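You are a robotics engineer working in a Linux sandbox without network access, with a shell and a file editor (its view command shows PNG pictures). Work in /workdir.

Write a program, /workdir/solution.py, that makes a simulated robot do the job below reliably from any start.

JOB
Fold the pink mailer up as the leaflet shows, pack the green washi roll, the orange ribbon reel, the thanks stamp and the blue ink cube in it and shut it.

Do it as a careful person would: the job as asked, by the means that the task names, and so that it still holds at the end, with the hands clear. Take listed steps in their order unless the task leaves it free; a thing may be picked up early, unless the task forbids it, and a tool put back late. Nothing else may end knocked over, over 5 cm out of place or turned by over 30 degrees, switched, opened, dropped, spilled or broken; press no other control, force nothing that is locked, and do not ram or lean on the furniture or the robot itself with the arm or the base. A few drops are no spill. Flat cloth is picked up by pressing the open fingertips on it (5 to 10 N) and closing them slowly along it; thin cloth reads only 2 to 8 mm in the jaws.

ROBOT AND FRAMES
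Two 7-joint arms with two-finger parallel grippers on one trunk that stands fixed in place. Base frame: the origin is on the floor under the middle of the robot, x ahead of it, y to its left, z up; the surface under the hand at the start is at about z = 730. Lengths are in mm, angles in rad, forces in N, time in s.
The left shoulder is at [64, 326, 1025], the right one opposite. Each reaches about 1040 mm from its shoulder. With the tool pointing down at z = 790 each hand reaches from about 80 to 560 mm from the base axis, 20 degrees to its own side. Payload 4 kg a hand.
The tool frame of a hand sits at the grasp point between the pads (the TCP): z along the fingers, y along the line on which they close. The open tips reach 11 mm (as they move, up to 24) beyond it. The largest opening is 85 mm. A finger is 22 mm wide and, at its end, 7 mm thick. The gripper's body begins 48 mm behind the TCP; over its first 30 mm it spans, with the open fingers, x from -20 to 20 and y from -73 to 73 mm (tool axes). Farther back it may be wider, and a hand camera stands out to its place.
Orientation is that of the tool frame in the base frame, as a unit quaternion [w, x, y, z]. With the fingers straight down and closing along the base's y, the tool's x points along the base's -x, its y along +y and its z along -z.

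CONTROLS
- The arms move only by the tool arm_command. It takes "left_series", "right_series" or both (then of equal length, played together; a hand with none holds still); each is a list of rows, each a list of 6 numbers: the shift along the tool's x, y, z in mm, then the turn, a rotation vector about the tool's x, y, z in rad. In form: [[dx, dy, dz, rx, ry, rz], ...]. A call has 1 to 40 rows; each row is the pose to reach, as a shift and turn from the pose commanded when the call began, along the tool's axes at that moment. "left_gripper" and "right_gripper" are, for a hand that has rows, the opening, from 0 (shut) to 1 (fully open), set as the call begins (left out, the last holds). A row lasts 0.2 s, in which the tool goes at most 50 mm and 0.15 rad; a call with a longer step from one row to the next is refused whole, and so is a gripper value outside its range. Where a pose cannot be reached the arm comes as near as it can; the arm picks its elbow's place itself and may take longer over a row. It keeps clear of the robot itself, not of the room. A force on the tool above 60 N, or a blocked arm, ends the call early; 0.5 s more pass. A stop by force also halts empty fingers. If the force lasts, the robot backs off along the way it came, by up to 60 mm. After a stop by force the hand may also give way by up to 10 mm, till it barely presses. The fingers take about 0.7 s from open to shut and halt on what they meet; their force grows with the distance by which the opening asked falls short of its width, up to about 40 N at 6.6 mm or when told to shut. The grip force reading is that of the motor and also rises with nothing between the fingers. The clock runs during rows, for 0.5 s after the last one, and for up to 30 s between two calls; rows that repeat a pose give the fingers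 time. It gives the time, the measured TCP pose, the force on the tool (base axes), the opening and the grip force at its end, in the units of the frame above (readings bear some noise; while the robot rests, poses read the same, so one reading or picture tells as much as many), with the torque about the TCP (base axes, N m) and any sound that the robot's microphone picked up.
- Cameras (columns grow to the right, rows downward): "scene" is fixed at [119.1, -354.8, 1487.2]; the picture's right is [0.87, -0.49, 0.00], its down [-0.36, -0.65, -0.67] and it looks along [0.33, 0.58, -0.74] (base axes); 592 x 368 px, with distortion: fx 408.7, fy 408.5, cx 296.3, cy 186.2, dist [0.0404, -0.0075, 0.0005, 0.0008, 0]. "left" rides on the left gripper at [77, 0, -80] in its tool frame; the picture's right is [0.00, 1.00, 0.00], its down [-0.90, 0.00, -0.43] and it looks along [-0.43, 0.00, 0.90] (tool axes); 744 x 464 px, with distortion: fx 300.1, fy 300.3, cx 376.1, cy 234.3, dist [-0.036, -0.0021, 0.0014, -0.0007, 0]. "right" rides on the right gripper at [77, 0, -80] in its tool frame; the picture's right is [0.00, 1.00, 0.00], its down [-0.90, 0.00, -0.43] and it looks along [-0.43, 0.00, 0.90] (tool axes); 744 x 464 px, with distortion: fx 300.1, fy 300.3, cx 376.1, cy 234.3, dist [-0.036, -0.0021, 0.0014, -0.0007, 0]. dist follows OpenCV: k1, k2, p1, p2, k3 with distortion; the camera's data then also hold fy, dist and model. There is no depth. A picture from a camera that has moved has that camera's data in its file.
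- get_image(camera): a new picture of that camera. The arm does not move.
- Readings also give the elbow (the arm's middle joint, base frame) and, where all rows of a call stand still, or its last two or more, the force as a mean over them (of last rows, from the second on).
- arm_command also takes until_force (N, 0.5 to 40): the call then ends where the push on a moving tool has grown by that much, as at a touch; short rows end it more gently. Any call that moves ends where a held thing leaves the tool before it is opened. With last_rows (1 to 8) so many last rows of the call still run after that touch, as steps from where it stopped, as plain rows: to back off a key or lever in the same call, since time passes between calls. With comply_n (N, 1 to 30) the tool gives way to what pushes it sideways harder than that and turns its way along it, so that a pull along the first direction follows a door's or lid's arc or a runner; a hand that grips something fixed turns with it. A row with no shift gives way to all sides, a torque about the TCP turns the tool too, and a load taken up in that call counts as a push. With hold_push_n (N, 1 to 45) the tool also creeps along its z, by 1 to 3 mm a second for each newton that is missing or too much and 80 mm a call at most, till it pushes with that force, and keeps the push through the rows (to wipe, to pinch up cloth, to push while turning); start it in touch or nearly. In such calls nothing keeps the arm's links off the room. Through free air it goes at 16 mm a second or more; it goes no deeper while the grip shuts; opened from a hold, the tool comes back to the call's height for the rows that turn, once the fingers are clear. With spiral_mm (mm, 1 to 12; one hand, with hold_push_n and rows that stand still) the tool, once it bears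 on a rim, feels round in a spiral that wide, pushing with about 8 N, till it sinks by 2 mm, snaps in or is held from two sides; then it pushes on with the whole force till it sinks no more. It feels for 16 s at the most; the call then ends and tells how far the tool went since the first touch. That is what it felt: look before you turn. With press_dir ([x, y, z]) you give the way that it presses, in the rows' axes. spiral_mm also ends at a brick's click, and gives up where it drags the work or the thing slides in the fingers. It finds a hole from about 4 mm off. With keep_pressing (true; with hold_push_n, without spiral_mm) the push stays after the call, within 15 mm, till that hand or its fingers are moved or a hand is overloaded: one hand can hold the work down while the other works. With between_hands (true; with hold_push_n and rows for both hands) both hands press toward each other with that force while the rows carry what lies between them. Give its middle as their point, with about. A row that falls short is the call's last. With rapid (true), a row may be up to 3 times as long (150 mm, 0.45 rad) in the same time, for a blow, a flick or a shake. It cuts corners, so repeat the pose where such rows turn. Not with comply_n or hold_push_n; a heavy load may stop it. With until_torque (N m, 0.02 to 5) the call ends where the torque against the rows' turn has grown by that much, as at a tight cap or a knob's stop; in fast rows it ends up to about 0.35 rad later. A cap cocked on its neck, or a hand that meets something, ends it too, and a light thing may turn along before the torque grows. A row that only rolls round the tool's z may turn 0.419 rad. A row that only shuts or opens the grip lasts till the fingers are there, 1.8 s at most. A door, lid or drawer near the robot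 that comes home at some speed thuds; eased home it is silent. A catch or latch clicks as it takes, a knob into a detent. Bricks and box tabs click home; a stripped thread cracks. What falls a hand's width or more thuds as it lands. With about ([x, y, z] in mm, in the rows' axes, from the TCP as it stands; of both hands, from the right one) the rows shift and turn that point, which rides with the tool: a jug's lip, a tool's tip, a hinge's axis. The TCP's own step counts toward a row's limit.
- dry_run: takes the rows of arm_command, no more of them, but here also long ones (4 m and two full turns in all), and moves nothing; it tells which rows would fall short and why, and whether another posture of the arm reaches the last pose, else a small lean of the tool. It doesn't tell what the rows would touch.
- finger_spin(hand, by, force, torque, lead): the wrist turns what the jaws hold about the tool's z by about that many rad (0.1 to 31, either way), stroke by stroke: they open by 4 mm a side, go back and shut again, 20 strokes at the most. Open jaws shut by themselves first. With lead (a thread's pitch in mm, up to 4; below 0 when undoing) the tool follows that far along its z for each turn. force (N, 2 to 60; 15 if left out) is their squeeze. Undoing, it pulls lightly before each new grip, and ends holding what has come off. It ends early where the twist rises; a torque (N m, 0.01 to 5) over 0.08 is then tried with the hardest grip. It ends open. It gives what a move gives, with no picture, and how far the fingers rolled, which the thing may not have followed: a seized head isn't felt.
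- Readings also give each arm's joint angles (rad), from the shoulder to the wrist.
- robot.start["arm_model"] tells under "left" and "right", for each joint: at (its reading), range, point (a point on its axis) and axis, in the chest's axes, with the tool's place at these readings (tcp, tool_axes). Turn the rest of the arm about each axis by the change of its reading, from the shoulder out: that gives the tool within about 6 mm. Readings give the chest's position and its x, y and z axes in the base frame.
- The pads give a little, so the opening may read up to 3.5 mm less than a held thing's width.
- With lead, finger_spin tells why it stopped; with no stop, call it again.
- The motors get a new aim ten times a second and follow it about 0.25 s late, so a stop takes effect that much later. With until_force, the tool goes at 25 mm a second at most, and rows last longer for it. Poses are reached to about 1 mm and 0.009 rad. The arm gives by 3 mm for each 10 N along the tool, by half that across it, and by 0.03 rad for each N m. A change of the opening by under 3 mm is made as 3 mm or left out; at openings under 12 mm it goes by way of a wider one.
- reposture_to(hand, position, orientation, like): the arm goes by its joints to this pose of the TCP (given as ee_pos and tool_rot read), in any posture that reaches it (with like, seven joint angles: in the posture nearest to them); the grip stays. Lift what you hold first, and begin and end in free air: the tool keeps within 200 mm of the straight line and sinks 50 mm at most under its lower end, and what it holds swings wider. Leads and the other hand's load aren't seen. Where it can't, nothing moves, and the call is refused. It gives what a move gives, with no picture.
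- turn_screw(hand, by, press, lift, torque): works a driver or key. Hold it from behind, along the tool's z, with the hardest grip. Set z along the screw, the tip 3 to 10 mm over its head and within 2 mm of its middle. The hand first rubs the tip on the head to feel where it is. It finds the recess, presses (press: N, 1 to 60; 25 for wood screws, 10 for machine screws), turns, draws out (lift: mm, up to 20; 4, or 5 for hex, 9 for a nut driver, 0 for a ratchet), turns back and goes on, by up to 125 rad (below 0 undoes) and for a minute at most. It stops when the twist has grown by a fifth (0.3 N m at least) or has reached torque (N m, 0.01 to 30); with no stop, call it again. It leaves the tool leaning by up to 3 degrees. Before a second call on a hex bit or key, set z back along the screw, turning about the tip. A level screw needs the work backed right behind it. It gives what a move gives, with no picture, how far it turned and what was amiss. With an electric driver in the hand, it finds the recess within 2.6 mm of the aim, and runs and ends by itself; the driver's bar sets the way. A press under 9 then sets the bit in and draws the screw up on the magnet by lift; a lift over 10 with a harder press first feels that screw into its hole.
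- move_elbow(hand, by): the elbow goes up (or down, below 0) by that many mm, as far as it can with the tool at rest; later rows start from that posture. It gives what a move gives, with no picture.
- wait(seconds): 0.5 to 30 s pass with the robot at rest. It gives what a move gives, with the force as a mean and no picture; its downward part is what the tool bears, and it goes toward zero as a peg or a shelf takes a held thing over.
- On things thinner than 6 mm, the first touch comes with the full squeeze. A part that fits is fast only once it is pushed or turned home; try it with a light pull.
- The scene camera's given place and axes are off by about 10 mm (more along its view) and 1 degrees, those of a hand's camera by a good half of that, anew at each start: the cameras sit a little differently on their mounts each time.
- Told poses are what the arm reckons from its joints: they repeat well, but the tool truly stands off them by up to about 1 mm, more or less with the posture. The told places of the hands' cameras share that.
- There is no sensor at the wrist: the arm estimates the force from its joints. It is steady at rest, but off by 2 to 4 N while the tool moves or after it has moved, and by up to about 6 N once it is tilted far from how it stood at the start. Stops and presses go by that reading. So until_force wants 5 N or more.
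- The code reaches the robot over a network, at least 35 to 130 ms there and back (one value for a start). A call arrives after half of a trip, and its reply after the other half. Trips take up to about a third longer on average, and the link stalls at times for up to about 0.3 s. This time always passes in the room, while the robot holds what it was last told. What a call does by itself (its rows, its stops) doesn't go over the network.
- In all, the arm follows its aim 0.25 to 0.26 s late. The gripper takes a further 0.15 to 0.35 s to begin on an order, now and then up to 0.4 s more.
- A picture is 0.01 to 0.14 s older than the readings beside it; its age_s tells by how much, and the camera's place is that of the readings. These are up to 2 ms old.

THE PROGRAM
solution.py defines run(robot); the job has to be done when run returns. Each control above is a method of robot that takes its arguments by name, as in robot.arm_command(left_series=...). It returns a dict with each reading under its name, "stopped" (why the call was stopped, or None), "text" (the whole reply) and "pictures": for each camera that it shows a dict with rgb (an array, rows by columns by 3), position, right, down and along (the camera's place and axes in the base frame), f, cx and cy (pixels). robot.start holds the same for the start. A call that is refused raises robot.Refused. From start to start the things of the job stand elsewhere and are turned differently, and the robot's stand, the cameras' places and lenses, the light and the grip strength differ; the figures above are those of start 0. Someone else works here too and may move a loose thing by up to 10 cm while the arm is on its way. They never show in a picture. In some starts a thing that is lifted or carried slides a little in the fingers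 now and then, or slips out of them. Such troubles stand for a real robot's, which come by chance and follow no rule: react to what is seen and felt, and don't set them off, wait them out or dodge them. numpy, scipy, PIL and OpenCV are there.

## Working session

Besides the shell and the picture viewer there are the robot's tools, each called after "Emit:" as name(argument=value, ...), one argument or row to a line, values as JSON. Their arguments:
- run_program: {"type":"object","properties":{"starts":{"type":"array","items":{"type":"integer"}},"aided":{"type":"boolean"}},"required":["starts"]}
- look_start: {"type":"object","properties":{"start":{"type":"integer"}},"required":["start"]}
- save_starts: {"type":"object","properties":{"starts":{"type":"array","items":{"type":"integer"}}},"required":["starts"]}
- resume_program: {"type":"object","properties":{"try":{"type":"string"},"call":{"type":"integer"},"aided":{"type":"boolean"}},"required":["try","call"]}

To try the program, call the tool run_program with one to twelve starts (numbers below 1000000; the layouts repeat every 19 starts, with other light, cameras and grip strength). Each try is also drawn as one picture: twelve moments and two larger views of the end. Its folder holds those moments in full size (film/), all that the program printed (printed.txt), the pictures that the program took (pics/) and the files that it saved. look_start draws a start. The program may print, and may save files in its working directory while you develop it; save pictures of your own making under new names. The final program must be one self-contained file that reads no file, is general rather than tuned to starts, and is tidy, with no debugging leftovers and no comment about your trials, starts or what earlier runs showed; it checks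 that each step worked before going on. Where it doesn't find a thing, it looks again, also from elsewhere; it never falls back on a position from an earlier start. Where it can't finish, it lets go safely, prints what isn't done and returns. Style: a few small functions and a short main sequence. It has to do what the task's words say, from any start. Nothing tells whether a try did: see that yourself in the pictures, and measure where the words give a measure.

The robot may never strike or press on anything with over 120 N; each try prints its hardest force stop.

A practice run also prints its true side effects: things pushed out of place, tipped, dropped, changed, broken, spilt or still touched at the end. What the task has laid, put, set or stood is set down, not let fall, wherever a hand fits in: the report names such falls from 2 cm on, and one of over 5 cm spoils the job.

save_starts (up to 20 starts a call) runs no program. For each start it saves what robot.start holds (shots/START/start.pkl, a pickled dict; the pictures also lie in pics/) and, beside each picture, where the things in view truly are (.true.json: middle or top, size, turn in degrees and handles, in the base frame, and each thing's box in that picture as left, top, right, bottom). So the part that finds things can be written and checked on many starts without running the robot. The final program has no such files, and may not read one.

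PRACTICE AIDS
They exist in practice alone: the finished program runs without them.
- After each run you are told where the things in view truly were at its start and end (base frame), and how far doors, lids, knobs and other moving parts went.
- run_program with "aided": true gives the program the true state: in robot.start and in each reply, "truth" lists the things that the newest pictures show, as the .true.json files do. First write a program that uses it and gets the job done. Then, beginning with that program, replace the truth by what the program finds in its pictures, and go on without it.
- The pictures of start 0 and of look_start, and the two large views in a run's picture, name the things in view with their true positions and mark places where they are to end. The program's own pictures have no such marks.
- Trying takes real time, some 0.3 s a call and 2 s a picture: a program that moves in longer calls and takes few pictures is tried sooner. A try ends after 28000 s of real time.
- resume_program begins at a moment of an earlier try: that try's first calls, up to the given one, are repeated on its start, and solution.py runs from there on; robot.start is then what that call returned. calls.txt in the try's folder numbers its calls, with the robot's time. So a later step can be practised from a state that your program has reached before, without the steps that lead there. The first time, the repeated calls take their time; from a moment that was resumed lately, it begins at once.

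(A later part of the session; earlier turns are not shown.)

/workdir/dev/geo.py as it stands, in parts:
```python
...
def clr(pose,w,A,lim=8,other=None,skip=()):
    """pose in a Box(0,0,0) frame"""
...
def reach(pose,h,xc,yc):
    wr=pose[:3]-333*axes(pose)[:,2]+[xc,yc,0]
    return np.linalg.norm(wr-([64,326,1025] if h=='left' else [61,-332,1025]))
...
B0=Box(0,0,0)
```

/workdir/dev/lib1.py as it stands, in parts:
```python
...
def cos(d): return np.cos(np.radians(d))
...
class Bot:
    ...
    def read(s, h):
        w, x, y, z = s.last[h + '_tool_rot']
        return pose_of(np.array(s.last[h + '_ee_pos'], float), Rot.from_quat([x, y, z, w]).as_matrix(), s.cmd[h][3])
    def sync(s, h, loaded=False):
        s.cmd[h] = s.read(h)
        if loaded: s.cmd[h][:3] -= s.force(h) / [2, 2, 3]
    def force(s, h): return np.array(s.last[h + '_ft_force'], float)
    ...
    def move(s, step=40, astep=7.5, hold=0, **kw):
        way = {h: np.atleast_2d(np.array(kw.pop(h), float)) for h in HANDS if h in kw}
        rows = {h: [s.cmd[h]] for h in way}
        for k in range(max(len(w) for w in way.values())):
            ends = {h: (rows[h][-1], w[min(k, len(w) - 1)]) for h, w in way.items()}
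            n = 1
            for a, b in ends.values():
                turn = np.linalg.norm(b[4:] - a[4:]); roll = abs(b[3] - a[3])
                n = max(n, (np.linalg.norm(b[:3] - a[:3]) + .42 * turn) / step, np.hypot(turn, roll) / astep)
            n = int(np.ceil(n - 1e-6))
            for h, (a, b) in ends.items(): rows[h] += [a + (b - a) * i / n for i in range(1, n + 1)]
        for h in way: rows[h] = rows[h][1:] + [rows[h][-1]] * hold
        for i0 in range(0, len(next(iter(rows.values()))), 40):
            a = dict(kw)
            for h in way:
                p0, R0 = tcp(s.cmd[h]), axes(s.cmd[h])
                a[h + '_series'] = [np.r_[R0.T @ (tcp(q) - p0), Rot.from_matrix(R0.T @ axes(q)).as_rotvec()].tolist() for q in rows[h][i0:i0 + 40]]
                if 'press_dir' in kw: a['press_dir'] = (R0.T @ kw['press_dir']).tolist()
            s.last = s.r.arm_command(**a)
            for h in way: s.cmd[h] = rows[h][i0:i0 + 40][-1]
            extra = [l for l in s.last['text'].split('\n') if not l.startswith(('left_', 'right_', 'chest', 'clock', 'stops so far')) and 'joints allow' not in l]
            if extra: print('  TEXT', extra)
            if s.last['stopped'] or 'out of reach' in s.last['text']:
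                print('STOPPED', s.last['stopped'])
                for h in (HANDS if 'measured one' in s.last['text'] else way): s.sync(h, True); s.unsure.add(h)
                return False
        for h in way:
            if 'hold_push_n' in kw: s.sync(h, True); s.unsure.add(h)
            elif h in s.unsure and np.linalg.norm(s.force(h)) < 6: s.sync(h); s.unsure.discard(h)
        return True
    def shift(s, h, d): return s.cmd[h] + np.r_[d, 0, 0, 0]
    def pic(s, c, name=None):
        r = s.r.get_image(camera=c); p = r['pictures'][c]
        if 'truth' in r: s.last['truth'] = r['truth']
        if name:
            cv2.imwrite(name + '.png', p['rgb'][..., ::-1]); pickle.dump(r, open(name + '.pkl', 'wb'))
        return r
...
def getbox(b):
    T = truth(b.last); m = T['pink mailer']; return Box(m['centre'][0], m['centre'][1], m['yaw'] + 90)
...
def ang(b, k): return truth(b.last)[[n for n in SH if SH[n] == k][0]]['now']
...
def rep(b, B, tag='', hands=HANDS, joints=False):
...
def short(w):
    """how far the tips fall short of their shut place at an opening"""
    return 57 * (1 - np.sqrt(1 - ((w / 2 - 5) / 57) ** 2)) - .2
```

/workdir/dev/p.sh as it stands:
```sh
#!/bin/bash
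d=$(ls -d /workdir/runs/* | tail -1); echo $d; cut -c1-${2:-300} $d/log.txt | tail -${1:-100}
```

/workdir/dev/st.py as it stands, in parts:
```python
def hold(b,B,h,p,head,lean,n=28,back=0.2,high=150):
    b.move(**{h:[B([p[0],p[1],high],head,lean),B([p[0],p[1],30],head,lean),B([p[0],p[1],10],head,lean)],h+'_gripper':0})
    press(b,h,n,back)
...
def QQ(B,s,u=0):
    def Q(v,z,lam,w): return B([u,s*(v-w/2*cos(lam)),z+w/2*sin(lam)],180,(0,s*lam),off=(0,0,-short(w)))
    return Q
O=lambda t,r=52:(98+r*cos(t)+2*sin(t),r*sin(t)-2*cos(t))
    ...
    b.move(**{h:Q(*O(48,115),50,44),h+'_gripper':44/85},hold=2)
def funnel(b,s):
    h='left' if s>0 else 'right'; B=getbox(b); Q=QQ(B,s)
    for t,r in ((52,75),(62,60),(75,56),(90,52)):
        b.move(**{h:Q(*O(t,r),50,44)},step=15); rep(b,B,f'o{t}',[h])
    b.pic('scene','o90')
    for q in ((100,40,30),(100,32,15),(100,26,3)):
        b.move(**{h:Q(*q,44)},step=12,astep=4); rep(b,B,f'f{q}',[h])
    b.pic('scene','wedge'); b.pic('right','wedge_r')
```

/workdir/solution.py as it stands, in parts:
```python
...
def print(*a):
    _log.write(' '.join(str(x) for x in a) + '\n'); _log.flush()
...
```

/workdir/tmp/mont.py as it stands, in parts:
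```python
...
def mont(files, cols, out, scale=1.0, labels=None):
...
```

Emit:
resume_program(
  try="runs/027_start0",
  call=49,
  aided=true,
)

```text
start 0: the program ran to its end; ended at 175 s after 29 calls; force stops 1, the hardest at 60 N; side effects: swap box is still touched; swap box left inner is still touched; picture: runs/028_start0/film.png
truly, at the start (base frame, mm): pink mailer middle [412.0, 252.0, 731.0], turned -63.0 degrees; green washi roll middle [314.0, -5.0, 743.0], turned 75.0 degrees; pink mailer inside top [416.0, 254.0, 733.0], turned -63.0 degrees; orange ribbon reel middle [387.0, -114.0, 743.0], turned -125.0 degrees; thanks stamp middle [291.0, -88.0, 743.0], turned -99.0 degrees; blue ink cube middle [410.0, -31.0, 743.0], turned -111.0 degrees; pink mailer back wall middle [497.0, 296.0, 731.0], turned to -0.0 degrees (shut 90.0, open 0.0); teal t-shirt middle [588.0, -250.0, 763.0], its own corners (two of the hem, then the upper outer ends) [[509.0, -197.0, 732.0], [684.0, -177.0, 735.0], [655.0, -245.0, 731.0], [566.0, -253.0, 731.0]], the middle of its top edge [652.0, -267.0, 732.0], 18% lying open; pink mailer right back ear middle [553.0, 185.0, 731.0], turned to 0.0 degrees (shut 90.0, open 0.0); pink mailer lid middle [581.0, 338.0, 731.0], turned to -0.0 degrees (shut 90.0, open 0.0); pink mailer right outer wall middle [472.0, 136.0, 731.0], turned to 0.0 degrees (shut 90.0, open 0.0); pink mailer left back ear middle [439.0, 405.0, 731.0], turned to 0.0 degrees (shut 90.0, open 0.0); pink mailer left outer wall middle [353.0, 367.0, 731.0], turned to 0.0 degrees (shut 90.0, open 0.0); pink mailer front wall middle [328.0, 208.0, 731.0], turned to 0.0 degrees (shut 90.0, open 0.0); pink mailer right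 lid wing middle [632.0, 241.0, 731.0], turned to 0.0 degrees (shut 90.0, open 0.0); pink mailer right wall top middle [488.0, 105.0, 731.0], turned to 0.0 degrees (shut 90.0, open 0.0)
truly, at the end (base frame, mm): pink mailer middle [423.0, 312.0, 731.0], turned -85.0 degrees; pink mailer inside top [427.0, 312.0, 733.0], turned -85.0 degrees; orange ribbon reel middle [387.0, -114.0, 743.0], turned -125.0 degrees; blue ink cube middle [410.0, -31.0, 743.0], turned -111.0 degrees; pink mailer left wall top middle [415.0, 404.0, 798.0], turned to 2.2 degrees (shut 90.0, open 0.0); pink mailer left inner wall middle [418.0, 373.0, 798.0], turned to 88.7 degrees (shut 90.0, open 0.0); pink mailer left outer wall middle [415.0, 407.0, 763.0], turned to 94.4 degrees (shut 90.0, open 0.0); pink mailer left back ear middle [468.0, 407.0, 771.0], turned to 99.0 degrees (shut 90.0, open 0.0); pink mailer left front ear middle [365.0, 397.0, 771.0], turned to 100.0 degrees (shut 90.0, open 0.0); pink mailer back wall middle [502.0, 319.0, 760.0], turned to 62.3 degrees (shut 90.0, open 0.0); pink mailer front wall middle [347.0, 305.0, 760.0], turned to 65.0 degrees (shut 90.0, open 0.0); pink mailer right back ear middle [487.0, 212.0, 771.0], turned to 70.0 degrees (shut 90.0, open 0.0); pink mailer right front ear middle [381.0, 205.0, 771.0], turned to 74.0 degrees (shut 90.0, open 0.0); pink mailer right outer wall middle [435.0, 182.0, 732.0], turned to 0.1 degrees (shut 90.0, open 0.0); pink mailer left lid wing middle [527.0, 432.0, 848.0], turned to 0.6 degrees (shut 90.0, open 0.0); pink mailer right wall top middle [438.0, 148.0, 732.0], turned to -0.4 degrees (shut 90.0, open 0.0)
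truly, parts that move: pink mailer back wall turns from 90 (shut) to 0 (open) degrees: -0 at the start, -0.1 to 136.8 on the way, 62.3 at the end; pink mailer right back ear turns from 90 (shut) to 0 (open) degrees: 0 at the start, -2 to 134 on the way, 70 at the end; pink mailer lid turns from 90 (shut) to 0 (open) degrees: -0 at the start, -0 to 26.1 on the way, 8.5 at the end; pink mailer right outer wall turns from 90 (shut) to 0 (open) degrees: 0 at the start, 0 to 0.4 on the way, 0.1 at the end; pink mailer left back ear turns from 90 (shut) to 0 (open) degrees: 0 at the start, -1.1 to 137.3 on the way, 99 at the end; pink mailer left outer wall turns from 90 (shut) to 0 (open) degrees: 0 at the start, 0 to 94.9 on the way, 94.4 at the end; pink mailer front wall turns from 90 (shut) to 0 (open) degrees: 0 at the start, 0 to 134.4 on the way, 65 at the end; pink mailer right lid wing turns from 90 (shut) to 0 (open) degrees: 0 at the start, 0 to 0.7 on the way, 0.7 at the end
```

```bash
cd /workdir; dev/p.sh 60 220
```

```text
/workdir/runs/028_start0
[start] t=126 l:(9,188,99) e(0,0,0) F(-1,-1,0) r:(6,-14,5) e(-2,-4,9) F(-4,-7,26) | box(0,0,1) y0 t0 F=70 B=64 lid=8 LFe=71 LBe=69 RFe=74 RBe=70 
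[pushed] t=132 l:(-0,235,0) e(-0,7,3) F(-1,13,10) r:(6,-14,5) e(-2,-3,9) F(-3,-6,25) | box(0,0,1) y0 t0 
[lift45] t=136 l:(-0,212,48) e(0,4,2) F(1,8,6) | box(0,0,1) y0 t0 Lt=13 Li=37 
[lift84] t=139 l:(-0,163,57) e(0,0,1) F(0,1,4) | box(0,0,1) y0 t0 Lt=8 Li=94 
[lift120] t=142 l:(-0,127,31) e(-0,1,0) F(-0,2,1) | box(0,0,1) y0 t0 LFe=73 LBe=73 Lo=1 Lt=9 Li=141 
[off] t=144 l:(-1,226,86) e(0,0,0) F(0,-1,-1) r:(7,-14,5) e(-2,-3,9) F(-4,-6,26) | box(0,0,1) y0 t0 LFe=71 LBe=69 Lt=1 Li=72 
[at] t=146 l:(1,179,37) e(1,-0,-1) F(-0,-0,0) w43 | box(0,0,1) y0 t0 
[pinch] t=148 l:(0,179,36) e(0,-0,-1) F(-2,-0,-1) w3 | box(0,0,1) y0 t0 
[lift] t=150 l:(0,127,93) e(0,0,-1) F(-2,1,-2) w3 q[ 0.8  0.8  1.3  2.1 -0.7  0.8 -2.4] r:(7,-13,5) e(-2,-2,9) F(-2,-3,24) q[ 0.8  1.1 -0.5  1.3  0.7  0.5  1.8] | box(0,1,1) y0 t0 F=69 B=63 LFe=74 LBe=70 Lo=55 Li=54 
[down] t=152 l:(0,166,68) e(0,0,-0) F(-1,3,1) w3 | box(0,1,1) y0 t0 LFe=71 LBe=69 Lo=25 Lt=0 Li=59 
[let go] t=154 l:(1,166,67) e(1,-0,-1) F(1,1,1) w43 | box(0,1,1) y0 t0 Lo=24 
[rest] t=155 l:(0,171,119) e(0,-0,-1) F(0,0,0) w43 | box(0,1,1) y0 t0 
[ready] t=157 l:(1,146,37) e(1,-0,-1) F(-0,-0,-0) w85 q[-0.5  1.1  0.6  1.7 -1.   1.6 -1.6] r:(7,-14,5) e(-1,-2,9) F(-3,-5,26) q[ 0.8  1.1 -0.5  1.3  0.7  0.5  1.8] | box(0,0,1) y0 t0 
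[under] t=159 l:(1,111,37) e(1,1,-1) F(-1,0,-1) w85 | box(0,0,1) y0 t0 Lo=23 Li=70 
[o98] t=162 l:(1,57,75) e(1,2,-1) F(-0,4,0) w85 | box(0,0,1) y0 t0 F=66 B=59 LFe=102 LBe=99 Lo=95 Li=68 
[rest] t=164 l:(1,148,118) e(1,-0,-1) F(-1,-1,-2) w85 | box(0,0,1) y0 t0 LFe=71 LBe=69 Lo=45 
[o52] t=166 l:(1,129,72) e(1,-1,-1) F(-1,-1,-0) w45 | box(0,0,1) y0 t0 Lt=2 Li=83 
[o62] t=167 l:(1,114,67) e(1,2,-0) F(-0,2,2) w46 | box(0,0,1) y0 t0 LFe=78 LBe=75 Lo=66 Li=78 
[o75] t=168 l:(1,98,68) e(1,-0,-1) F(-2,1,-1) w45 | box(0,0,1) y0 t0 F=65 LFe=81 LBe=80 Lo=73 Li=78 
[o90] t=169 l:(1,85,66) e(1,1,-1) F(-2,2,-1) w45 | box(0,0,1) y0 t0 B=58 LFe=88 LBe=89 Lo=88 Lt=1 Li=71 
[f(100, 40, 30)] t=171 l:(1,79,60) e(1,-0,11) F(-6,4,27) w47 | box(0,0,1) y0 t0 B=60 LFe=100 LBe=98 Lo=95 Lt=4 Li=74 
[f(100, 32, 15)] t=173 l:(1,72,57) e(1,-6,21) F(-9,-8,53) w51 | box(0,0,1) y0 t0 B=61 LFe=100 Lt=1 Li=88 
  TEXT ['stopped in row 3 (left hand): the held thing left the tool; the commanded pose is now the measured one']
STOPPED stopped in row 3 (left hand): the held thing left the tool; the commanded pose is now the measured one
[f(100, 26, 3)] t=175 l:(3,82,36) e(-1,1,2) F(-3,2,7) w47 | box(0,1,1) y0 t0 B=62 Lt=2 Li=90 
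```

```bash
cd /workdir; cat runs/028_start0/calls.txt | tail -32 | tr '\n' ';'; cat tmp/mont.py; python - <<'E'
import cv2,numpy as np
d='runs/028_start0/'
a=cv2.imread(d+'wedge_r.png'); s=cv2.imread(d+'wedge.png'); o=cv2.imread(d+'o90.png')
s=cv2.resize(s[60:260,180:400],None,fx=2.32,fy=2.32)
cv2.imwrite('tmp/m.png',np.hstack([a,s[:464]]))
E
```

```text
47 123.1 s arm_command;48 126.1 s arm_command;49 126.2 s get_image;50 128.5 s arm_command;51 130.5 s arm_command;52 132.3 s arm_command;53 136.1 s arm_command;54 139.4 s arm_command;55 142.4 s arm_command;56 142.5 s get_image;57 144.0 s arm_command;58 145.6 s arm_command;59 147.8 s arm_command;60 150.4 s arm_command;61 152.1 s arm_command;62 153.7 s arm_command;63 154.7 s arm_command;64 156.9 s arm_command;65 158.9 s arm_command;66 161.5 s arm_command;67 163.9 s arm_command;68 165.1 s arm_command;69 166.4 s arm_command;70 167.4 s arm_command;71 168.2 s arm_command;72 169.0 s arm_command;73 169.2 s get_image;74 170.8 s arm_command;75 172.7 s arm_command;76 174.7 s arm_command;77 174.9 s get_image;78 175.0 s get_image;import sys, cv2, numpy as np
def mont(files, cols, out, scale=1.0, labels=None):
    ims=[cv2.imread(f) if isinstance(f,str) else f for f in files]
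    ims=[cv2.resize(i,None,fx=scale,fy=scale,interpolation=cv2.INTER_AREA if scale<1 else cv2.INTER_CUBIC) for i in ims]
    h=max(i.shape[0] for i in ims); w=max(i.shape[1] for i in ims)
    rows=(len(ims)+cols-1)//cols
    M=np.zeros((rows*h,cols*w,3),np.uint8)
    for k,i in enumerate(ims):
        r,c=divmod(k,cols); M[r*h:r*h+i.shape[0],c*w:c*w+i.shape[1]]=i
        if labels: cv2.putText(M,str(labels[k]),(c*w+4,r*h+16),0,0.55,(0,255,255),2)
    cv2.imwrite(out,M)
```

View /workdir/tmp/m.png

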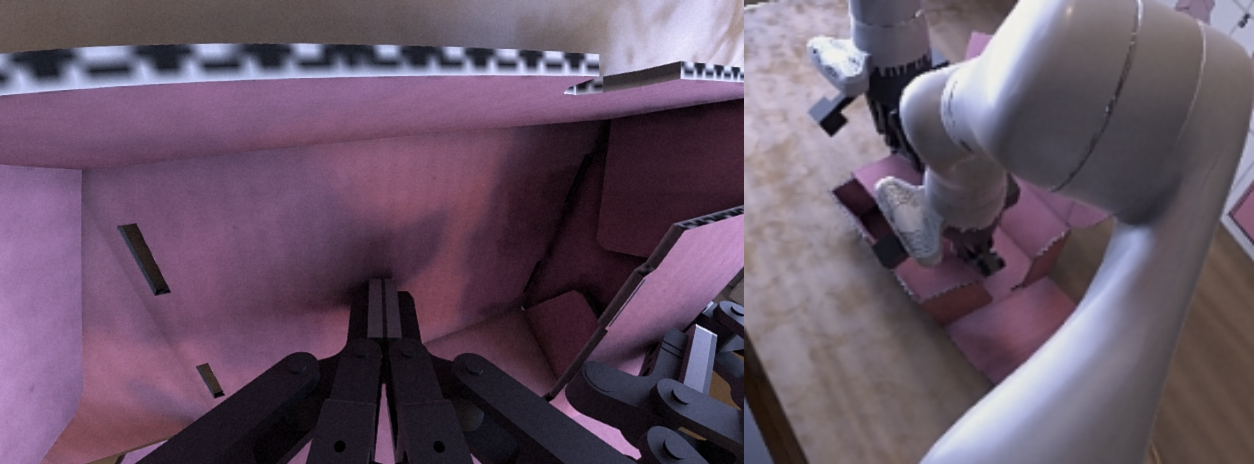

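```bash
cd /workdir; cut -c1-230 runs/026_start0/log.txt; diff runs/026_start0/solution.py runs/027_start0/solution.py | cut -c1-260; python - <<'E'
import pickle
r=pickle.load(open('runs/028_start0/wedge.pkl','rb'))
for t in r['truth'][:6]: print(t)
E
```

```text
[start] t=37 l:(132,-9,190) e(0,0,0) F(-2,-0,-0) r:(-49,-45,21) e(0,0,0) F(2,2,2) w3 | box(16,1,2) y0 t0 F=90 
[held] t=41 l:(116,-9,6) e(-4,-1,10) F(-9,-1,29) r:(-49,-45,21) e(-0,0,-0) F(2,2,3) w3 | box(16,1,1) y0 t0 
[back] t=44 l:(118,-10,7) e(-3,-1,11) F(-7,-1,30) r:(-16,-45,107) e(9,-0,-2) F(11,4,-10) w3 | box(31,1,47) y0 t40 F=58 B=36 lid=4 
[free] t=47 l:(115,197,201) e(0,0,0) F(-1,-0,0) r:(-26,-44,108) e(-1,1,-1) F(-0,0,-2) w3 | box(21,2,48) y0 t40 F=60 
[laid] t=49 l:(55,197,201) e(-0,-0,-0) F(-1,0,-0) r:(-65,-44,21) e(-1,1,1) F(-2,2,1) w3 | box(-1,3,2) y1 t0 F=90 B=26 
[let go] t=51 l:(55,197,201) e(0,-0,-0) F(-1,0,-0) r:(-64,-43,21) e(-0,2,0) F(-0,1,-1) w60 | box(3,3,1) y1 t0 F=65 
  TEXT ['left hand out of reach, approached as far as the arm can: row 26 (row 26: joint 7 at its end (1 is at the shoulder); short by 11.0 mm and 0.0 rad)']
STOPPED None
[held] t=59 l:(312,-19,152) e(-0,0,-0) F(-0,0,-1) q[ 0.   1.3  1.3  0.2 -1.5  2.  -3.1] r:(-1,-201,68) e(0,1,0) F(0,2,1) w60 q[ 0.3  0.8 -0.5  1.8 -0.1  0.3  1. ] | box(0,0,1) y0 t0 lid=-1 
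[swing89.4] t=62 l:(81,-20,218) e(0,0,0) F(-1,0,-0) r:(-0,-203,53) e(1,-1,-14) F(-1,3,-0) w60 | box(-35,2,1) y-1 t0 lid=0 
[swing117] t=64 l:(-10,-19,170) e(-1,1,-0) F(-1,-0,-1) r:(-0,-203,53) e(1,-1,-15) F(-1,2,-0) w60 | box(-35,2,1) y-1 t0 B=29 
[swing144] t=66 l:(-51,-19,94) e(0,1,-0) F(-0,0,-1) r:(-0,-202,53) e(1,-1,-15) F(-0,2,-1) w60 | box(-35,2,1) y-1 t0 
[swing160] t=66 l:(-66,-19,52) e(-1,1,-1) F(-1,0,1) r:(-0,-203,53) e(1,-1,-15) F(-1,2,-0) w60 | box(-35,2,1) y-1 t0 
[rest] t=71 l:(175,-21,285) e(-1,-1,1) F(0,0,-0) r:(-0,-203,53) e(1,-1,-15) F(-1,2,-0) w60 | box(-35,2,1) y-1 t0 
[held] t=80 l:(20,15,4) e(-1,-1,8) F(-2,-3,25) r:(-130,-100,110) e(-0,-0,-0) F(-0,2,0) | box(0,0,1) y0 t0 
[over] t=83 l:(20,15,5) e(-1,-1,8) F(-2,-3,26) r:(-53,-46,40) e(-2,-1,0) F(-5,1,2) | box(0,0,1) y0 t0 F=122 
[over] t=84 l:(20,16,4) e(-1,-1,8) F(-1,-2,24) r:(-38,-45,26) e(-7,0,14) F(-13,-9,24) | box(0,1,1) y0 t0 F=147 LFe=-25 RFe=-25 
[rest] t=86 l:(20,16,4) e(-1,-1,8) F(-1,-2,26) r:(-104,-45,96) e(-1,0,-0) F(1,2,-1) | box(0,1,1) y0 t0 F=75 LFe=-13 RFe=-13 
[behind] t=88 r:(-104,-145,42) e(-5,-6,14) F(-11,-19,35) | box(1,1,1) y0 t0 F=67 LFe=-11 
  TEXT ['stopped in row 2 (right hand): the force on the tool passed its limit at 60 N (the readings are from after the stop); the commanded pose is now the measured one']
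STOPPED stopped in row 2 (right hand): the force on the tool passed its limit at 60 N (the readings are from after the stop); the commanded pose is now the measured one
[ear-1-1] t=89 r:(-99,-143,42) e(-1,-0,0) F(-2,-0,1) | box(3,4,1) y0 t0 F=63 B=28 LFe=-9 RFe=-9 
[rest] t=91 | box(18,21,1) y1 t0 F=58 B=26 LFe=-7 RFe=-7 
[behind] t=93 r:(100,-140,28) e(1,-1,-0) F(-2,0,-0) | box(18,21,1) y1 t0 
[ear-11] t=96 r:(31,-64,28) e(0,-0,-0) F(-1,1,-1) | box(18,21,1) y1 t0 
[rest] t=98 | box(18,21,1) y1 t0 
[held] t=105 l:(-30,170,130) e(-0,-1,0) F(-1,-0,-0) r:(5,-13,5) e(-2,-3,8) F(-4,-6,25) | box(1,1,1) y0 t0 F=61 LFe=-8 RFe=-8 
[behind] t=107 l:(-100,140,28) e(-1,1,0) F(-2,2,2) | box(-1,0,1) y0 t0 F=32 LFe=-3 RFe=-2 
[ear1-1] t=110 l:(-31,65,27) e(-1,1,-1) F(-0,-1,1) | box(-1,0,1) y0 t0 F=58 LFe=-7 RFe=-7 
[rest] t=113 | box(-1,0,1) y0 t0 
[behind] t=115 l:(98,139,27) e(-0,-0,-1) F(-1,-1,0) | box(0,0,1) y0 t0 B=24 LBe=-2 
[ear11] t=118 l:(30,64,27) e(-0,0,-1) F(-0,-1,-0) | box(0,0,1) y0 t0 
[rest] t=121 | box(0,0,1) y0 t0 
39c39
<             s.cmd[h] = np.array([0, 0, 0, 45 + np.degrees(s.last[h + '_joint angles'][6]) * .8, 0, 0]); s.sync(h)
---
>             s.cmd[h] = np.array([0, 0, 0, (90 - 50 * s.last[h + '_joint angles'][6] if h == 'left' else 40 + 50 * s.last[h + '_joint angles'][6]), 0, 0]); s.sync(h)
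165c165
< def lid_swing(b,top=160):
---
> def lid_swing(b,top=152):
169c169
<         r=np.interp(t,[90,150],[222,150]); lean=(np.interp(t,[30,90],[8,0]),15)
---
>         r=np.interp(t,[90,150],[222,150]); lean=(np.interp(t,[30,90],[-8,0]),15)
172c172
<     b.move(right=[G(B,110),H(110),H(30),H(12)],left=[S(t0,0,110),S(t0,22,60),S(t0,22)])
---
>     b.move(right=[G(B,110),H(110),H(30),H(12)],left=[S(t0,-70,90),S(t0,24,55),S(t0,24)])
174c174
<     for ts in (np.arange(t0,91,9),(99,108,117),(126,135,144),(152,top)):
---
>     for ts in (np.arange(t0,91,9),(99,108,117),(126,135),(144,top)):
181c181
< def front_over(b,top=168):
---
> def front_over(b,top=165):
199c199
<         start=E(0); start[:3]+=B.R@[e*22,0,0]
---
>         start=E(0); start[:3]+=B.R@[e*45,0,0]
202c202
<         b.move(**{h:[E(f) for f in range(0,151,15)]}); rep(b,B,f'ear{s}{e}',[h])
---
>         b.move(**{h:[E(-15)]+[E(f) for f in range(0,151,15)]}); rep(b,B,f'ear{s}{e}',[h])
245c245
<     b=Bot(robot); B=Box(350,305,0); rep(b,B,'start')
---
>     b=Bot(robot); p=b.read('right'); B=Box(p[0]+64,p[1]+45,0); rep(b,B,'start')
{'name': 'pink mailer', 'centre': [423.0, 312.0, 731.0], 'size': [196.0, 128.0, 3.0], 'yaw': -85.0, 'tilt': 0, 'foot_top_z': [730.0, 733.0]}
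{'name': 'pink mailer inside', 'top': [427.0, 312.0, 733.0], 'size': [152.0, 101.0], 'yaw': -85.0}
{'name': 'orange ribbon reel', 'centre': [387.0, -114.0, 743.0], 'size': [50.0, 50.0, 18.0], 'yaw': -125.0, 'tilt': 0, 'foot_top_z': [734.0, 752.0]}
{'name': 'blue ink cube', 'centre': [410.0, -31.0, 743.0], 'size': [40.0, 40.0, 18.0], 'yaw': -111.0, 'tilt': 0, 'foot_top_z': [734.0, 752.0]}
{'name': 'pink mailer left wall top', 'centre': [415.0, 405.0, 798.0], 'moves': 'turns', 'axis': [1.0, 0.09, 0.0], 'pivot': [415.0, 405.0, 794.0], 'now': 2.0, 'shut_open': [90.0, 0.0]}
{'name': 'pink mailer left inner wall', 'centre': [418.0, 374.0, 798.0], 'handles': [[420.0, 351.0, 796.0]], 'moves': 'turns', 'axis': [1.0, 0.09, 0.0], 'pivot': [415.0, 405.0, 801.0], 'now': 89.5, 'shut_open': [90.0, 0.0]}
```

```bash
cd /workdir
cat >> dev/st.py <<'E'
def crank(b,s):
    h='left' if s>0 else 'right'; B=getbox(b); K='L' if s>0 else 'R'
    f=(ang(b,K+'Fe')+ang(b,K+'Be'))/2
    C=lambda v,z,w:B([0,s*v,z],-90*s,(-2,6*s),off=(0,0,-short(w)))
    v0=95+50*cos(f)
    b.move(**{h:[b.shift(h,120*Z),C(v0,130,85)]})
    b.move(**{h:C(v0,76,85),h+'_gripper':1},hold=2); rep(b,B,'over',[h],joints=True)
    b.move(**{h:C(v0,64,85)},step=6); rep(b,B,'on',[h])
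    for w,z,v in ((72,60,v0-3),(58,56,v0-8),(44,51,98),(32,46,93)):
        b.move(**{h:C(v,z,w),h+'_gripper':w/85},hold=2); rep(b,B,f'w{w}',[h])
    b.pic(h,'crank')
E
cat > dev/e1.py <<'E'
def run(robot):
    b=Bot(robot); B=getbox(b); b.sync('right',True); rep(b,B,'start')
    crank(b,-1); funnel(b,1)
E
cat > tmp/c2.py <<'E'
import sys; sys.path.insert(0,'/workdir/dev')
from geo import *
B=B0
for w,z,v,t in ((85,76,112,64),(72,65,109,70),(58,61,104,78),(44,57,98,85),(32,53,93,90)):
    p=B([0,-v,z],90,(-2,-6),off=(0,0,-short(w)))
    print(w,f"{reach(p,'right',423,310):.0f}",clr(p,w,dict(F=t,B=t,lid=8,RFe=70,RBe=70)))
E
python tmp/c2.py; cat dev/lib1.py dev/st.py dev/e1.py > solution.py
```

```text
85 616 tip-RFe:5 tip-RBe:8
72 617 tip-RFe:-4 fing-RFe:1 tip-RBe:-1 fing-RBe:5
58 621 tip-RFe:-4 fing-RFe:-1 tip-RBe:-3 fing-RBe:2
44 625 link-lid:-2 tip-RFe:-1 fing-RFe:-2 tip-RBe:-0 fing-RBe:0 link-Rw:-4
32 629 link-lid:-6 body-lid:5 body-tuck:0 mod-tuck:-11 wrist-tuck:-2 tip-RFe:4 fing-RFe:1 tip-RBe:4 fing-RBe:2 link-Rw:-7 body-Rw:6
```

Emit:
resume_program(
  try="runs/028_start0",
  call=68,
  aided=true,
)

```text
start 0: the program ran to its end; ended at 188 s after 18 calls; force stops 1, the hardest at 68 N; side effects: swap box left inner is still touched; picture: runs/029_start0/film.png
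truly, at the start (base frame, mm): pink mailer middle [412.0, 252.0, 731.0], turned -63.0 degrees; green washi roll middle [314.0, -5.0, 743.0], turned 75.0 degrees; pink mailer inside top [416.0, 254.0, 733.0], turned -63.0 degrees; orange ribbon reel middle [387.0, -114.0, 743.0], turned -125.0 degrees; thanks stamp middle [291.0, -88.0, 743.0], turned -99.0 degrees; blue ink cube middle [410.0, -31.0, 743.0], turned -111.0 degrees; pink mailer back wall middle [497.0, 296.0, 731.0], turned to -0.0 degrees (shut 90.0, open 0.0); teal t-shirt middle [588.0, -250.0, 763.0], its own corners (two of the hem, then the upper outer ends) [[509.0, -197.0, 732.0], [684.0, -177.0, 735.0], [655.0, -245.0, 731.0], [566.0, -253.0, 731.0]], the middle of its top edge [652.0, -267.0, 732.0], 18% lying open; pink mailer right back ear middle [553.0, 185.0, 731.0], turned to 0.0 degrees (shut 90.0, open 0.0); pink mailer lid middle [581.0, 338.0, 731.0], turned to -0.0 degrees (shut 90.0, open 0.0); pink mailer right outer wall middle [472.0, 136.0, 731.0], turned to 0.0 degrees (shut 90.0, open 0.0); pink mailer left back ear middle [439.0, 405.0, 731.0], turned to 0.0 degrees (shut 90.0, open 0.0); pink mailer left outer wall middle [353.0, 367.0, 731.0], turned to 0.0 degrees (shut 90.0, open 0.0); pink mailer front wall middle [328.0, 208.0, 731.0], turned to 0.0 degrees (shut 90.0, open 0.0); pink mailer right lid wing middle [632.0, 241.0, 731.0], turned to 0.0 degrees (shut 90.0, open 0.0); pink mailer right wall top middle [488.0, 105.0, 731.0], turned to 0.0 degrees (shut 90.0, open 0.0)
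truly, at the end (base frame, mm): pink mailer middle [383.0, 398.0, 731.0], turned -97.0 degrees; green washi roll middle [314.0, -5.0, 743.0], turned 75.0 degrees; pink mailer inside top [387.0, 397.0, 733.0], turned -97.0 degrees; orange ribbon reel middle [387.0, -114.0, 743.0], turned -125.0 degrees; thanks stamp middle [291.0, -88.0, 743.0], turned -99.0 degrees; blue ink cube middle [410.0, -31.0, 743.0], turned -111.0 degrees; pink mailer left inner wall middle [390.0, 456.0, 797.0], turned to 84.7 degrees (shut 90.0, open 0.0); pink mailer left wall top middle [394.0, 488.0, 798.0], turned to 6.6 degrees (shut 90.0, open 0.0); pink mailer left outer wall middle [394.0, 492.0, 763.0], turned to 96.2 degrees (shut 90.0, open 0.0); pink mailer right back ear middle [440.0, 267.0, 761.0], turned to 15.9 degrees (shut 90.0, open 0.0); pink mailer left front ear middle [342.0, 491.0, 771.0], turned to 103.9 degrees (shut 90.0, open 0.0); pink mailer left back ear middle [452.0, 467.0, 769.0], turned to 127.4 degrees (shut 90.0, open 0.0); pink mailer right wall top middle [362.0, 234.0, 732.0], turned to -0.3 degrees (shut 90.0, open 0.0); pink mailer right inner wall middle [358.0, 200.0, 732.0], turned to 0.3 degrees (shut 90.0, open 0.0); pink mailer right outer wall middle [366.0, 269.0, 732.0], turned to 0.1 degrees (shut 90.0, open 0.0); pink mailer right lid wing middle [491.0, 273.0, 843.0], turned to 0.6 degrees (shut 90.0, open 0.0)
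truly, parts that move: pink mailer back wall turns from 90 (shut) to 0 (open) degrees: -0 at the start, -0 to 63.6 on the way, 59.2 at the end; pink mailer right back ear turns from 90 (shut) to 0 (open) degrees: 0 at the start, -5.8 to 70 on the way, 15.9 at the end; pink mailer lid turns from 90 (shut) to 0 (open) degrees: -0 at the start, -0 to 8.5 on the way, 8.5 at the end; pink mailer right outer wall turns from 90 (shut) to 0 (open) degrees: 0 at the start, 0 to 0.5 on the way, 0.1 at the end; pink mailer left back ear turns from 90 (shut) to 0 (open) degrees: 0 at the start, 0 to 132.4 on the way, 127.4 at the end; pink mailer left outer wall turns from 90 (shut) to 0 (open) degrees: 0 at the start, 0 to 96.2 on the way, 96.2 at the end; pink mailer front wall turns from 90 (shut) to 0 (open) degrees: 0 at the start, 0 to 70.3 on the way, 65.8 at the end; pink mailer right lid wing turns from 90 (shut) to 0 (open) degrees: 0 at the start, 0 to 0.6 on the way, 0.6 at the end
```

```bash
cd /workdir; dev/p.sh 60 220
```

```text
/workdir/runs/029_start0
[start] t=165 l:(1,160,99) e(0,0,0) F(-0,-1,-2) w45 r:(7,-13,5) e(-1,-2,9) F(-3,-4,26) | box(0,0,1) y0 t0 F=66 B=59 LFe=71 LBe=69 RFe=74 RBe=70 Lo=45 Li=68 
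[over] t=170 r:(-4,-115,50) e(-4,-6,-12) F(-1,1,2) w85 q[ 0.8  1.  -0.2  1.1  0.2  1.   0.6] | box(-29,16,1) y6 t0 RFe=57 RBe=48 Lo=44 
[on] t=172 r:(-3,-115,40) e(-3,-6,-10) F(-0,1,4) w85 | box(-17,42,1) y-3 t0 RBe=26 
[w72] t=173 r:(-3,-112,42) e(-3,-6,-9) F(-1,-1,4) w72 | box(-20,48,2) y-5 t0 RBe=20 Lo=46 Lt=1 Li=75 
[w58] t=174 r:(-2,-108,42) e(-2,-6,-9) F(1,1,6) w59 | box(-24,58,2) y-7 t0 RBe=14 Lo=50 Li=82 
[w44] t=176 r:(-4,-104,37) e(-4,-6,-11) F(0,1,2) w44 | box(-33,72,1) y-13 t0 RBe=-0 Lo=56 Lt=2 Li=87 
[w32] t=177 r:(-3,-99,35) e(-3,-6,-10) F(1,-1,3) w32 | box(-37,80,1) y-15 t0 LFe=74 LBe=74 RBe=-6 Lo=60 
[o52] t=179 l:(-1,131,73) e(-1,1,-0) F(-1,0,-0) w45 | box(-3,-1,1) y0 t0 LFe=71 LBe=66 Lo=29 Li=90 
[o62] t=180 l:(-1,114,70) e(-1,2,2) F(-1,3,3) w46 | box(-3,-5,1) y0 t0 LBe=78 RBe=-4 Lo=41 Lt=4 Li=100 
[o75] t=181 l:(-1,100,70) e(-1,2,2) F(-3,2,4) w47 | box(-3,-5,1) y0 t0 LFe=74 LBe=95 Lo=56 Li=99 
[o90] t=182 l:(-1,85,69) e(-1,1,2) F(-2,2,4) w48 | box(-3,-5,1) y0 t0 LFe=79 LBe=104 Lo=69 Li=94 
[f(100, 40, 30)] t=184 l:(0,77,69) e(0,-2,20) F(-4,-3,44) w49 | box(1,-27,1) y2 t0 LFe=75 LBe=86 RBe=-2 Lo=61 Lt=3 Li=92 
[f(100, 32, 15)] t=186 l:(1,71,56) e(1,-7,20) F(-2,-13,46) w49 | box(2,8,1) y3 t0 LFe=103 LBe=132 RBe=16 Lo=96 Lt=7 Li=86 
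  TEXT ['stopped in row 3 (left hand): the force on the tool passed its limit at 68 N (the readings are from after the stop); the commanded pose is now the measured one']
STOPPED stopped in row 3 (left hand): the force on the tool passed its limit at 68 N (the readings are from after the stop); the commanded pose is now the measured one
[f(100, 26, 3)] t=187 l:(1,73,60) e(-1,0,3) F(-2,0,9) w45 | box(2,12,1) y3 t0 LBe=127 Li=85 
```

```bash
cd /workdir; python - <<'E'
s=open('dev/lib1.py').read()
s=s.replace("""            elif h in s.unsure and np.linalg.norm(s.force(h)) < 6: s.sync(h); s.unsure.discard(h)
""","""            elif np.linalg.norm(s.force(h)) < 5 and np.linalg.norm(s.read(h)[:3] - s.cmd[h][:3]) > (0 if h in s.unsure else 3.5): s.sync(h); s.unsure.discard(h)
""")
open('dev/lib1.py','w').write(s)
s=open('dev/st.py').read()
s=s.replace("""    b.move(**{h:[b.shift(h,120*Z),C(v0,130,85)]})
    b.move(**{h:C(v0,76,85),h+'_gripper':1},hold=2); rep(b,B,'over',[h],joints=True)
    b.move(**{h:C(v0,64,85)},step=6); rep(b,B,'on',[h])
""","""    b.move(**{h:[b.shift(h,120*Z),C(v0,130,85)]}); rep(b,B,'high',[h])
    b.move(**{h:C(v0,80,85),h+'_gripper':1},hold=2); rep(b,B,'over',[h],joints=True); b.pic(h,'over')
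    b.move(**{h:C(v0,69,85)},step=6); rep(b,B,'on',[h])
    b.move(**{h:C(v0,64,85)},step=6); rep(b,B,'on',[h]); b.pic(h,'on')
""")
open('dev/st.py','w').write(s)
E
sed -i 's/; funnel(b,1)//' dev/e1.py; cat dev/lib1.py dev/st.py dev/e1.py > solution.py
```

```text
(no output)
```

Emit:
resume_program(
  try="runs/028_start0",
  call=68,
  aided=true,
)

```text
start 0: the program ran to its end; ended at 179 s after 11 calls; force stops 0; side effects: swap box right front ear is still touched; swap box right back ear is still touched; swap box right dust is still touched; picture: runs/030_start0/film.png
truly, at the start (base frame, mm): pink mailer middle [412.0, 252.0, 731.0], turned -63.0 degrees; green washi roll middle [314.0, -5.0, 743.0], turned 75.0 degrees; pink mailer inside top [416.0, 254.0, 733.0], turned -63.0 degrees; orange ribbon reel middle [387.0, -114.0, 743.0], turned -125.0 degrees; thanks stamp middle [291.0, -88.0, 743.0], turned -99.0 degrees; blue ink cube middle [410.0, -31.0, 743.0], turned -111.0 degrees; pink mailer back wall middle [497.0, 296.0, 731.0], turned to -0.0 degrees (shut 90.0, open 0.0); teal t-shirt middle [588.0, -250.0, 763.0], its own corners (two of the hem, then the upper outer ends) [[509.0, -197.0, 732.0], [684.0, -177.0, 735.0], [655.0, -245.0, 731.0], [566.0, -253.0, 731.0]], the middle of its top edge [652.0, -267.0, 732.0], 18% lying open; pink mailer right back ear middle [553.0, 185.0, 731.0], turned to 0.0 degrees (shut 90.0, open 0.0); pink mailer lid middle [581.0, 338.0, 731.0], turned to -0.0 degrees (shut 90.0, open 0.0); pink mailer right outer wall middle [472.0, 136.0, 731.0], turned to 0.0 degrees (shut 90.0, open 0.0); pink mailer left back ear middle [439.0, 405.0, 731.0], turned to 0.0 degrees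 (shut 90.0, open 0.0); pink mailer left outer wall middle [353.0, 367.0, 731.0], turned to 0.0 degrees (shut 90.0, open 0.0); pink mailer front wall middle [328.0, 208.0, 731.0], turned to 0.0 degrees (shut 90.0, open 0.0); pink mailer right lid wing middle [632.0, 241.0, 731.0], turned to 0.0 degrees (shut 90.0, open 0.0); pink mailer right wall top middle [488.0, 105.0, 731.0], turned to 0.0 degrees (shut 90.0, open 0.0)
truly, at the end (base frame, mm): pink mailer middle [422.0, 309.0, 731.0], turned -85.0 degrees; green washi roll middle [314.0, -5.0, 743.0], turned 75.0 degrees; pink mailer inside top [426.0, 310.0, 733.0], turned -85.0 degrees; orange ribbon reel middle [387.0, -114.0, 743.0], turned -125.0 degrees; thanks stamp middle [291.0, -88.0, 743.0], turned -99.0 degrees; blue ink cube middle [410.0, -31.0, 743.0], turned -111.0 degrees; pink mailer right front ear middle [396.0, 214.0, 762.0], turned to 93.9 degrees (shut 90.0, open 0.0); pink mailer right back ear middle [467.0, 218.0, 762.0], turned to 89.6 degrees (shut 90.0, open 0.0); pink mailer left inner wall middle [406.0, 481.0, 775.0], turned to 68.0 degrees (shut 90.0, open 0.0); pink mailer right outer wall middle [434.0, 180.0, 732.0], turned to 0.1 degrees (shut 90.0, open 0.0); pink mailer right lid wing middle [496.0, 205.0, 858.0], turned to 0.6 degrees (shut 90.0, open 0.0); pink mailer left lid wing middle [476.0, 425.0, 858.0], turned to 0.6 degrees (shut 90.0, open 0.0); pink mailer right wall top middle [437.0, 145.0, 732.0], turned to -0.4 degrees (shut 90.0, open 0.0); pink mailer left wall top middle [407.0, 472.0, 744.0], turned to 0.5 degrees (shut 90.0, open 0.0); pink mailer left back ear middle [450.0, 417.0, 762.0], turned to 69.9 degrees (shut 90.0, open 0.0); pink mailer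 left outer wall middle [410.0, 438.0, 738.0], turned to 10.9 degrees (shut 90.0, open 0.0)
truly, parts that move: pink mailer back wall turns from 90 (shut) to 0 (open) degrees: -0 at the start, -0 to 59.2 on the way, 59.2 at the end; pink mailer right back ear turns from 90 (shut) to 0 (open) degrees: 0 at the start, 0 to 89.6 on the way, 89.6 at the end; pink mailer lid turns from 90 (shut) to 0 (open) degrees: -0 at the start, -0 to -0 on the way, -0 at the end; pink mailer right outer wall turns from 90 (shut) to 0 (open) degrees: 0 at the start, 0 to 0.1 on the way, 0.1 at the end; pink mailer left back ear turns from 90 (shut) to 0 (open) degrees: 0 at the start, 0 to 71.1 on the way, 69.9 at the end; pink mailer left outer wall turns from 90 (shut) to 0 (open) degrees: 0 at the start, 0 to 44.7 on the way, 10.9 at the end; pink mailer front wall turns from 90 (shut) to 0 (open) degrees: 0 at the start, 0 to 65.8 on the way, 65.8 at the end; pink mailer right lid wing turns from 90 (shut) to 0 (open) degrees: 0 at the start, 0 to 0.6 on the way, 0.6 at the end
```

```bash
cd /workdir; dev/p.sh 60 220; cat > dev/m.sh <<'E'
#!/bin/bash
# montage of named pictures of the last run: m.sh cols scale names...
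d=$(ls -d /workdir/runs/* | tail -1); c=$1; s=$2; shift; shift
python - "$d" $c $s "$@" <<'P'
import sys; sys.path.insert(0,'/workdir/tmp')
from mont import mont
d=sys.argv[1]; mont([f'{d}/{n}.png' for n in sys.argv[4:]],int(sys.argv[2]),'/workdir/tmp/m.png',float(sys.argv[3]),sys.argv[4:])
P
E
chmod +x dev/m.sh; dev/m.sh 3 0.7 over on crank
```

```text
/workdir/runs/030_start0
[start] t=165 l:(1,160,99) e(0,0,0) F(-0,-1,-2) w45 r:(7,-13,5) e(-1,-2,9) F(-3,-4,26) | box(0,0,1) y0 t0 F=66 B=59 LFe=71 LBe=69 RFe=74 RBe=70 Lo=45 Li=68 
[high] t=169 r:(-3,-114,105) e(0,0,0) F(-0,3,2) | box(-1,-2,1) y0 t0 
[over] t=170 r:(0,-108,66) e(-0,1,-0) F(-1,1,0) w85 q[ 0.8  1.  -0.2  1.1  0.2  1.   0.6] | box(-1,-2,1) y0 t0 
[on] t=172 r:(1,-109,56) e(1,-0,0) F(-1,1,3) w85 | box(-1,-2,1) y0 t0 
[on] t=173 r:(1,-108,54) e(1,1,4) F(-2,-0,8) w86 | box(-1,-2,1) y0 t0 
[w72] t=174 r:(1,-106,54) e(1,0,3) F(-1,0,8) w73 | box(-1,-2,1) y0 t0 RFe=78 RBe=73 Lo=41 
[w58] t=176 r:(2,-101,54) e(0,0,0) F(-1,0,4) w56 | box(-1,-2,1) y0 t0 RFe=84 RBe=79 Lo=34 
[w44] t=177 r:(0,-97,51) e(-0,1,2) F(-1,0,8) w44 | box(-1,-2,1) y0 t0 LBe=71 RFe=89 RBe=84 Lo=20 
[w32] t=179 r:(-0,-92,49) e(-1,1,4) F(-2,-2,10) w32 | box(-1,-2,1) y0 t0 LBe=70 RFe=94 RBe=90 Lo=11 
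```

View /workdir/tmp/m.png

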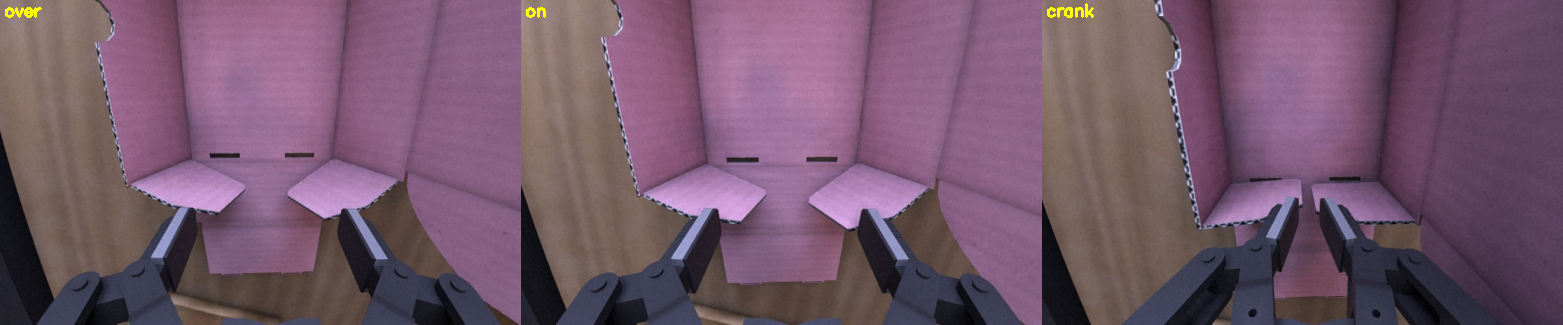

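```bash
cd /workdir
python - <<'E'
s=open('dev/st.py').read()
i=s.index('def funnel')
s=s[:i]+'''def crank_pose(B,s,v,z,w): return B([0,s*v,z],-90*s,(-2,6*s),off=(0,0,-short(w)))
def crank_on(b,s):
    h='left' if s>0 else 'right'; B=getbox(b); K='L' if s>0 else 'R'
    f=(ang(b,K+'Fe')+ang(b,K+'Be'))/2
    C=lambda v,z,w:crank_pose(B,s,v,z,w)
    v0=95+50*cos(f)
    b.move(**{h:[b.shift(h,120*Z),C(v0,130,85)]}); rep(b,B,'high',[h])
    b.move(**{h:C(v0,80,85),h+'_gripper':1},hold=2); rep(b,B,'over',[h])
    b.move(**{h:C(v0-2,62,85)},step=6); rep(b,B,'on',[h])
def crank(b,s):
    h='left' if s>0 else 'right'; B=getbox(b)
    for w,z,v in ((72,58,106),(58,54,101),(44,49,97),(32,43,93)):
        b.move(**{h:crank_pose(B,s,v,z,w),h+'_gripper':w/85},hold=2); rep(b,B,f'w{w}',[h])
    b.pic(h,'crank')
def funnel1(b,s):
    h='left' if s>0 else 'right'; B=getbox(b); Q=QQ(B,s)
    b.move(**{h:[Q(*O(t,r),50,44) for t,r in ((52,75),(62,60),(75,56))]},step=15); rep(b,B,f'o75')
def funnel2(b,s):
    h='left' if s>0 else 'right'; B=getbox(b); Q=QQ(B,s)
    b.move(**{h:Q(*O(90,52),50,44)},step=15); rep(b,B,f'o90')
    for q in ((100,42,35),(100,36,25),(100,32,15),(100,26,3)):
        b.move(**{h:Q(*q,44)},step=12,astep=4); rep(b,B,f'f{q}',[h])
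        if np.linalg.norm(b.force(h))>35: break
    b.pic('scene','wedge'); b.pic('right','wedge_r'); b.pic('left','wedge_l')
'''
open('dev/st.py','w').write(s)
open('dev/e1.py','w').write('''def run(robot):
    b=Bot(robot); B=getbox(b); b.sync('right',True); rep(b,B,'start')
    crank_on(b,-1); funnel1(b,1); crank(b,-1); funnel2(b,1)
''')
E
cat dev/lib1.py dev/st.py dev/e1.py > solution.py
```

```text
(no output)
```

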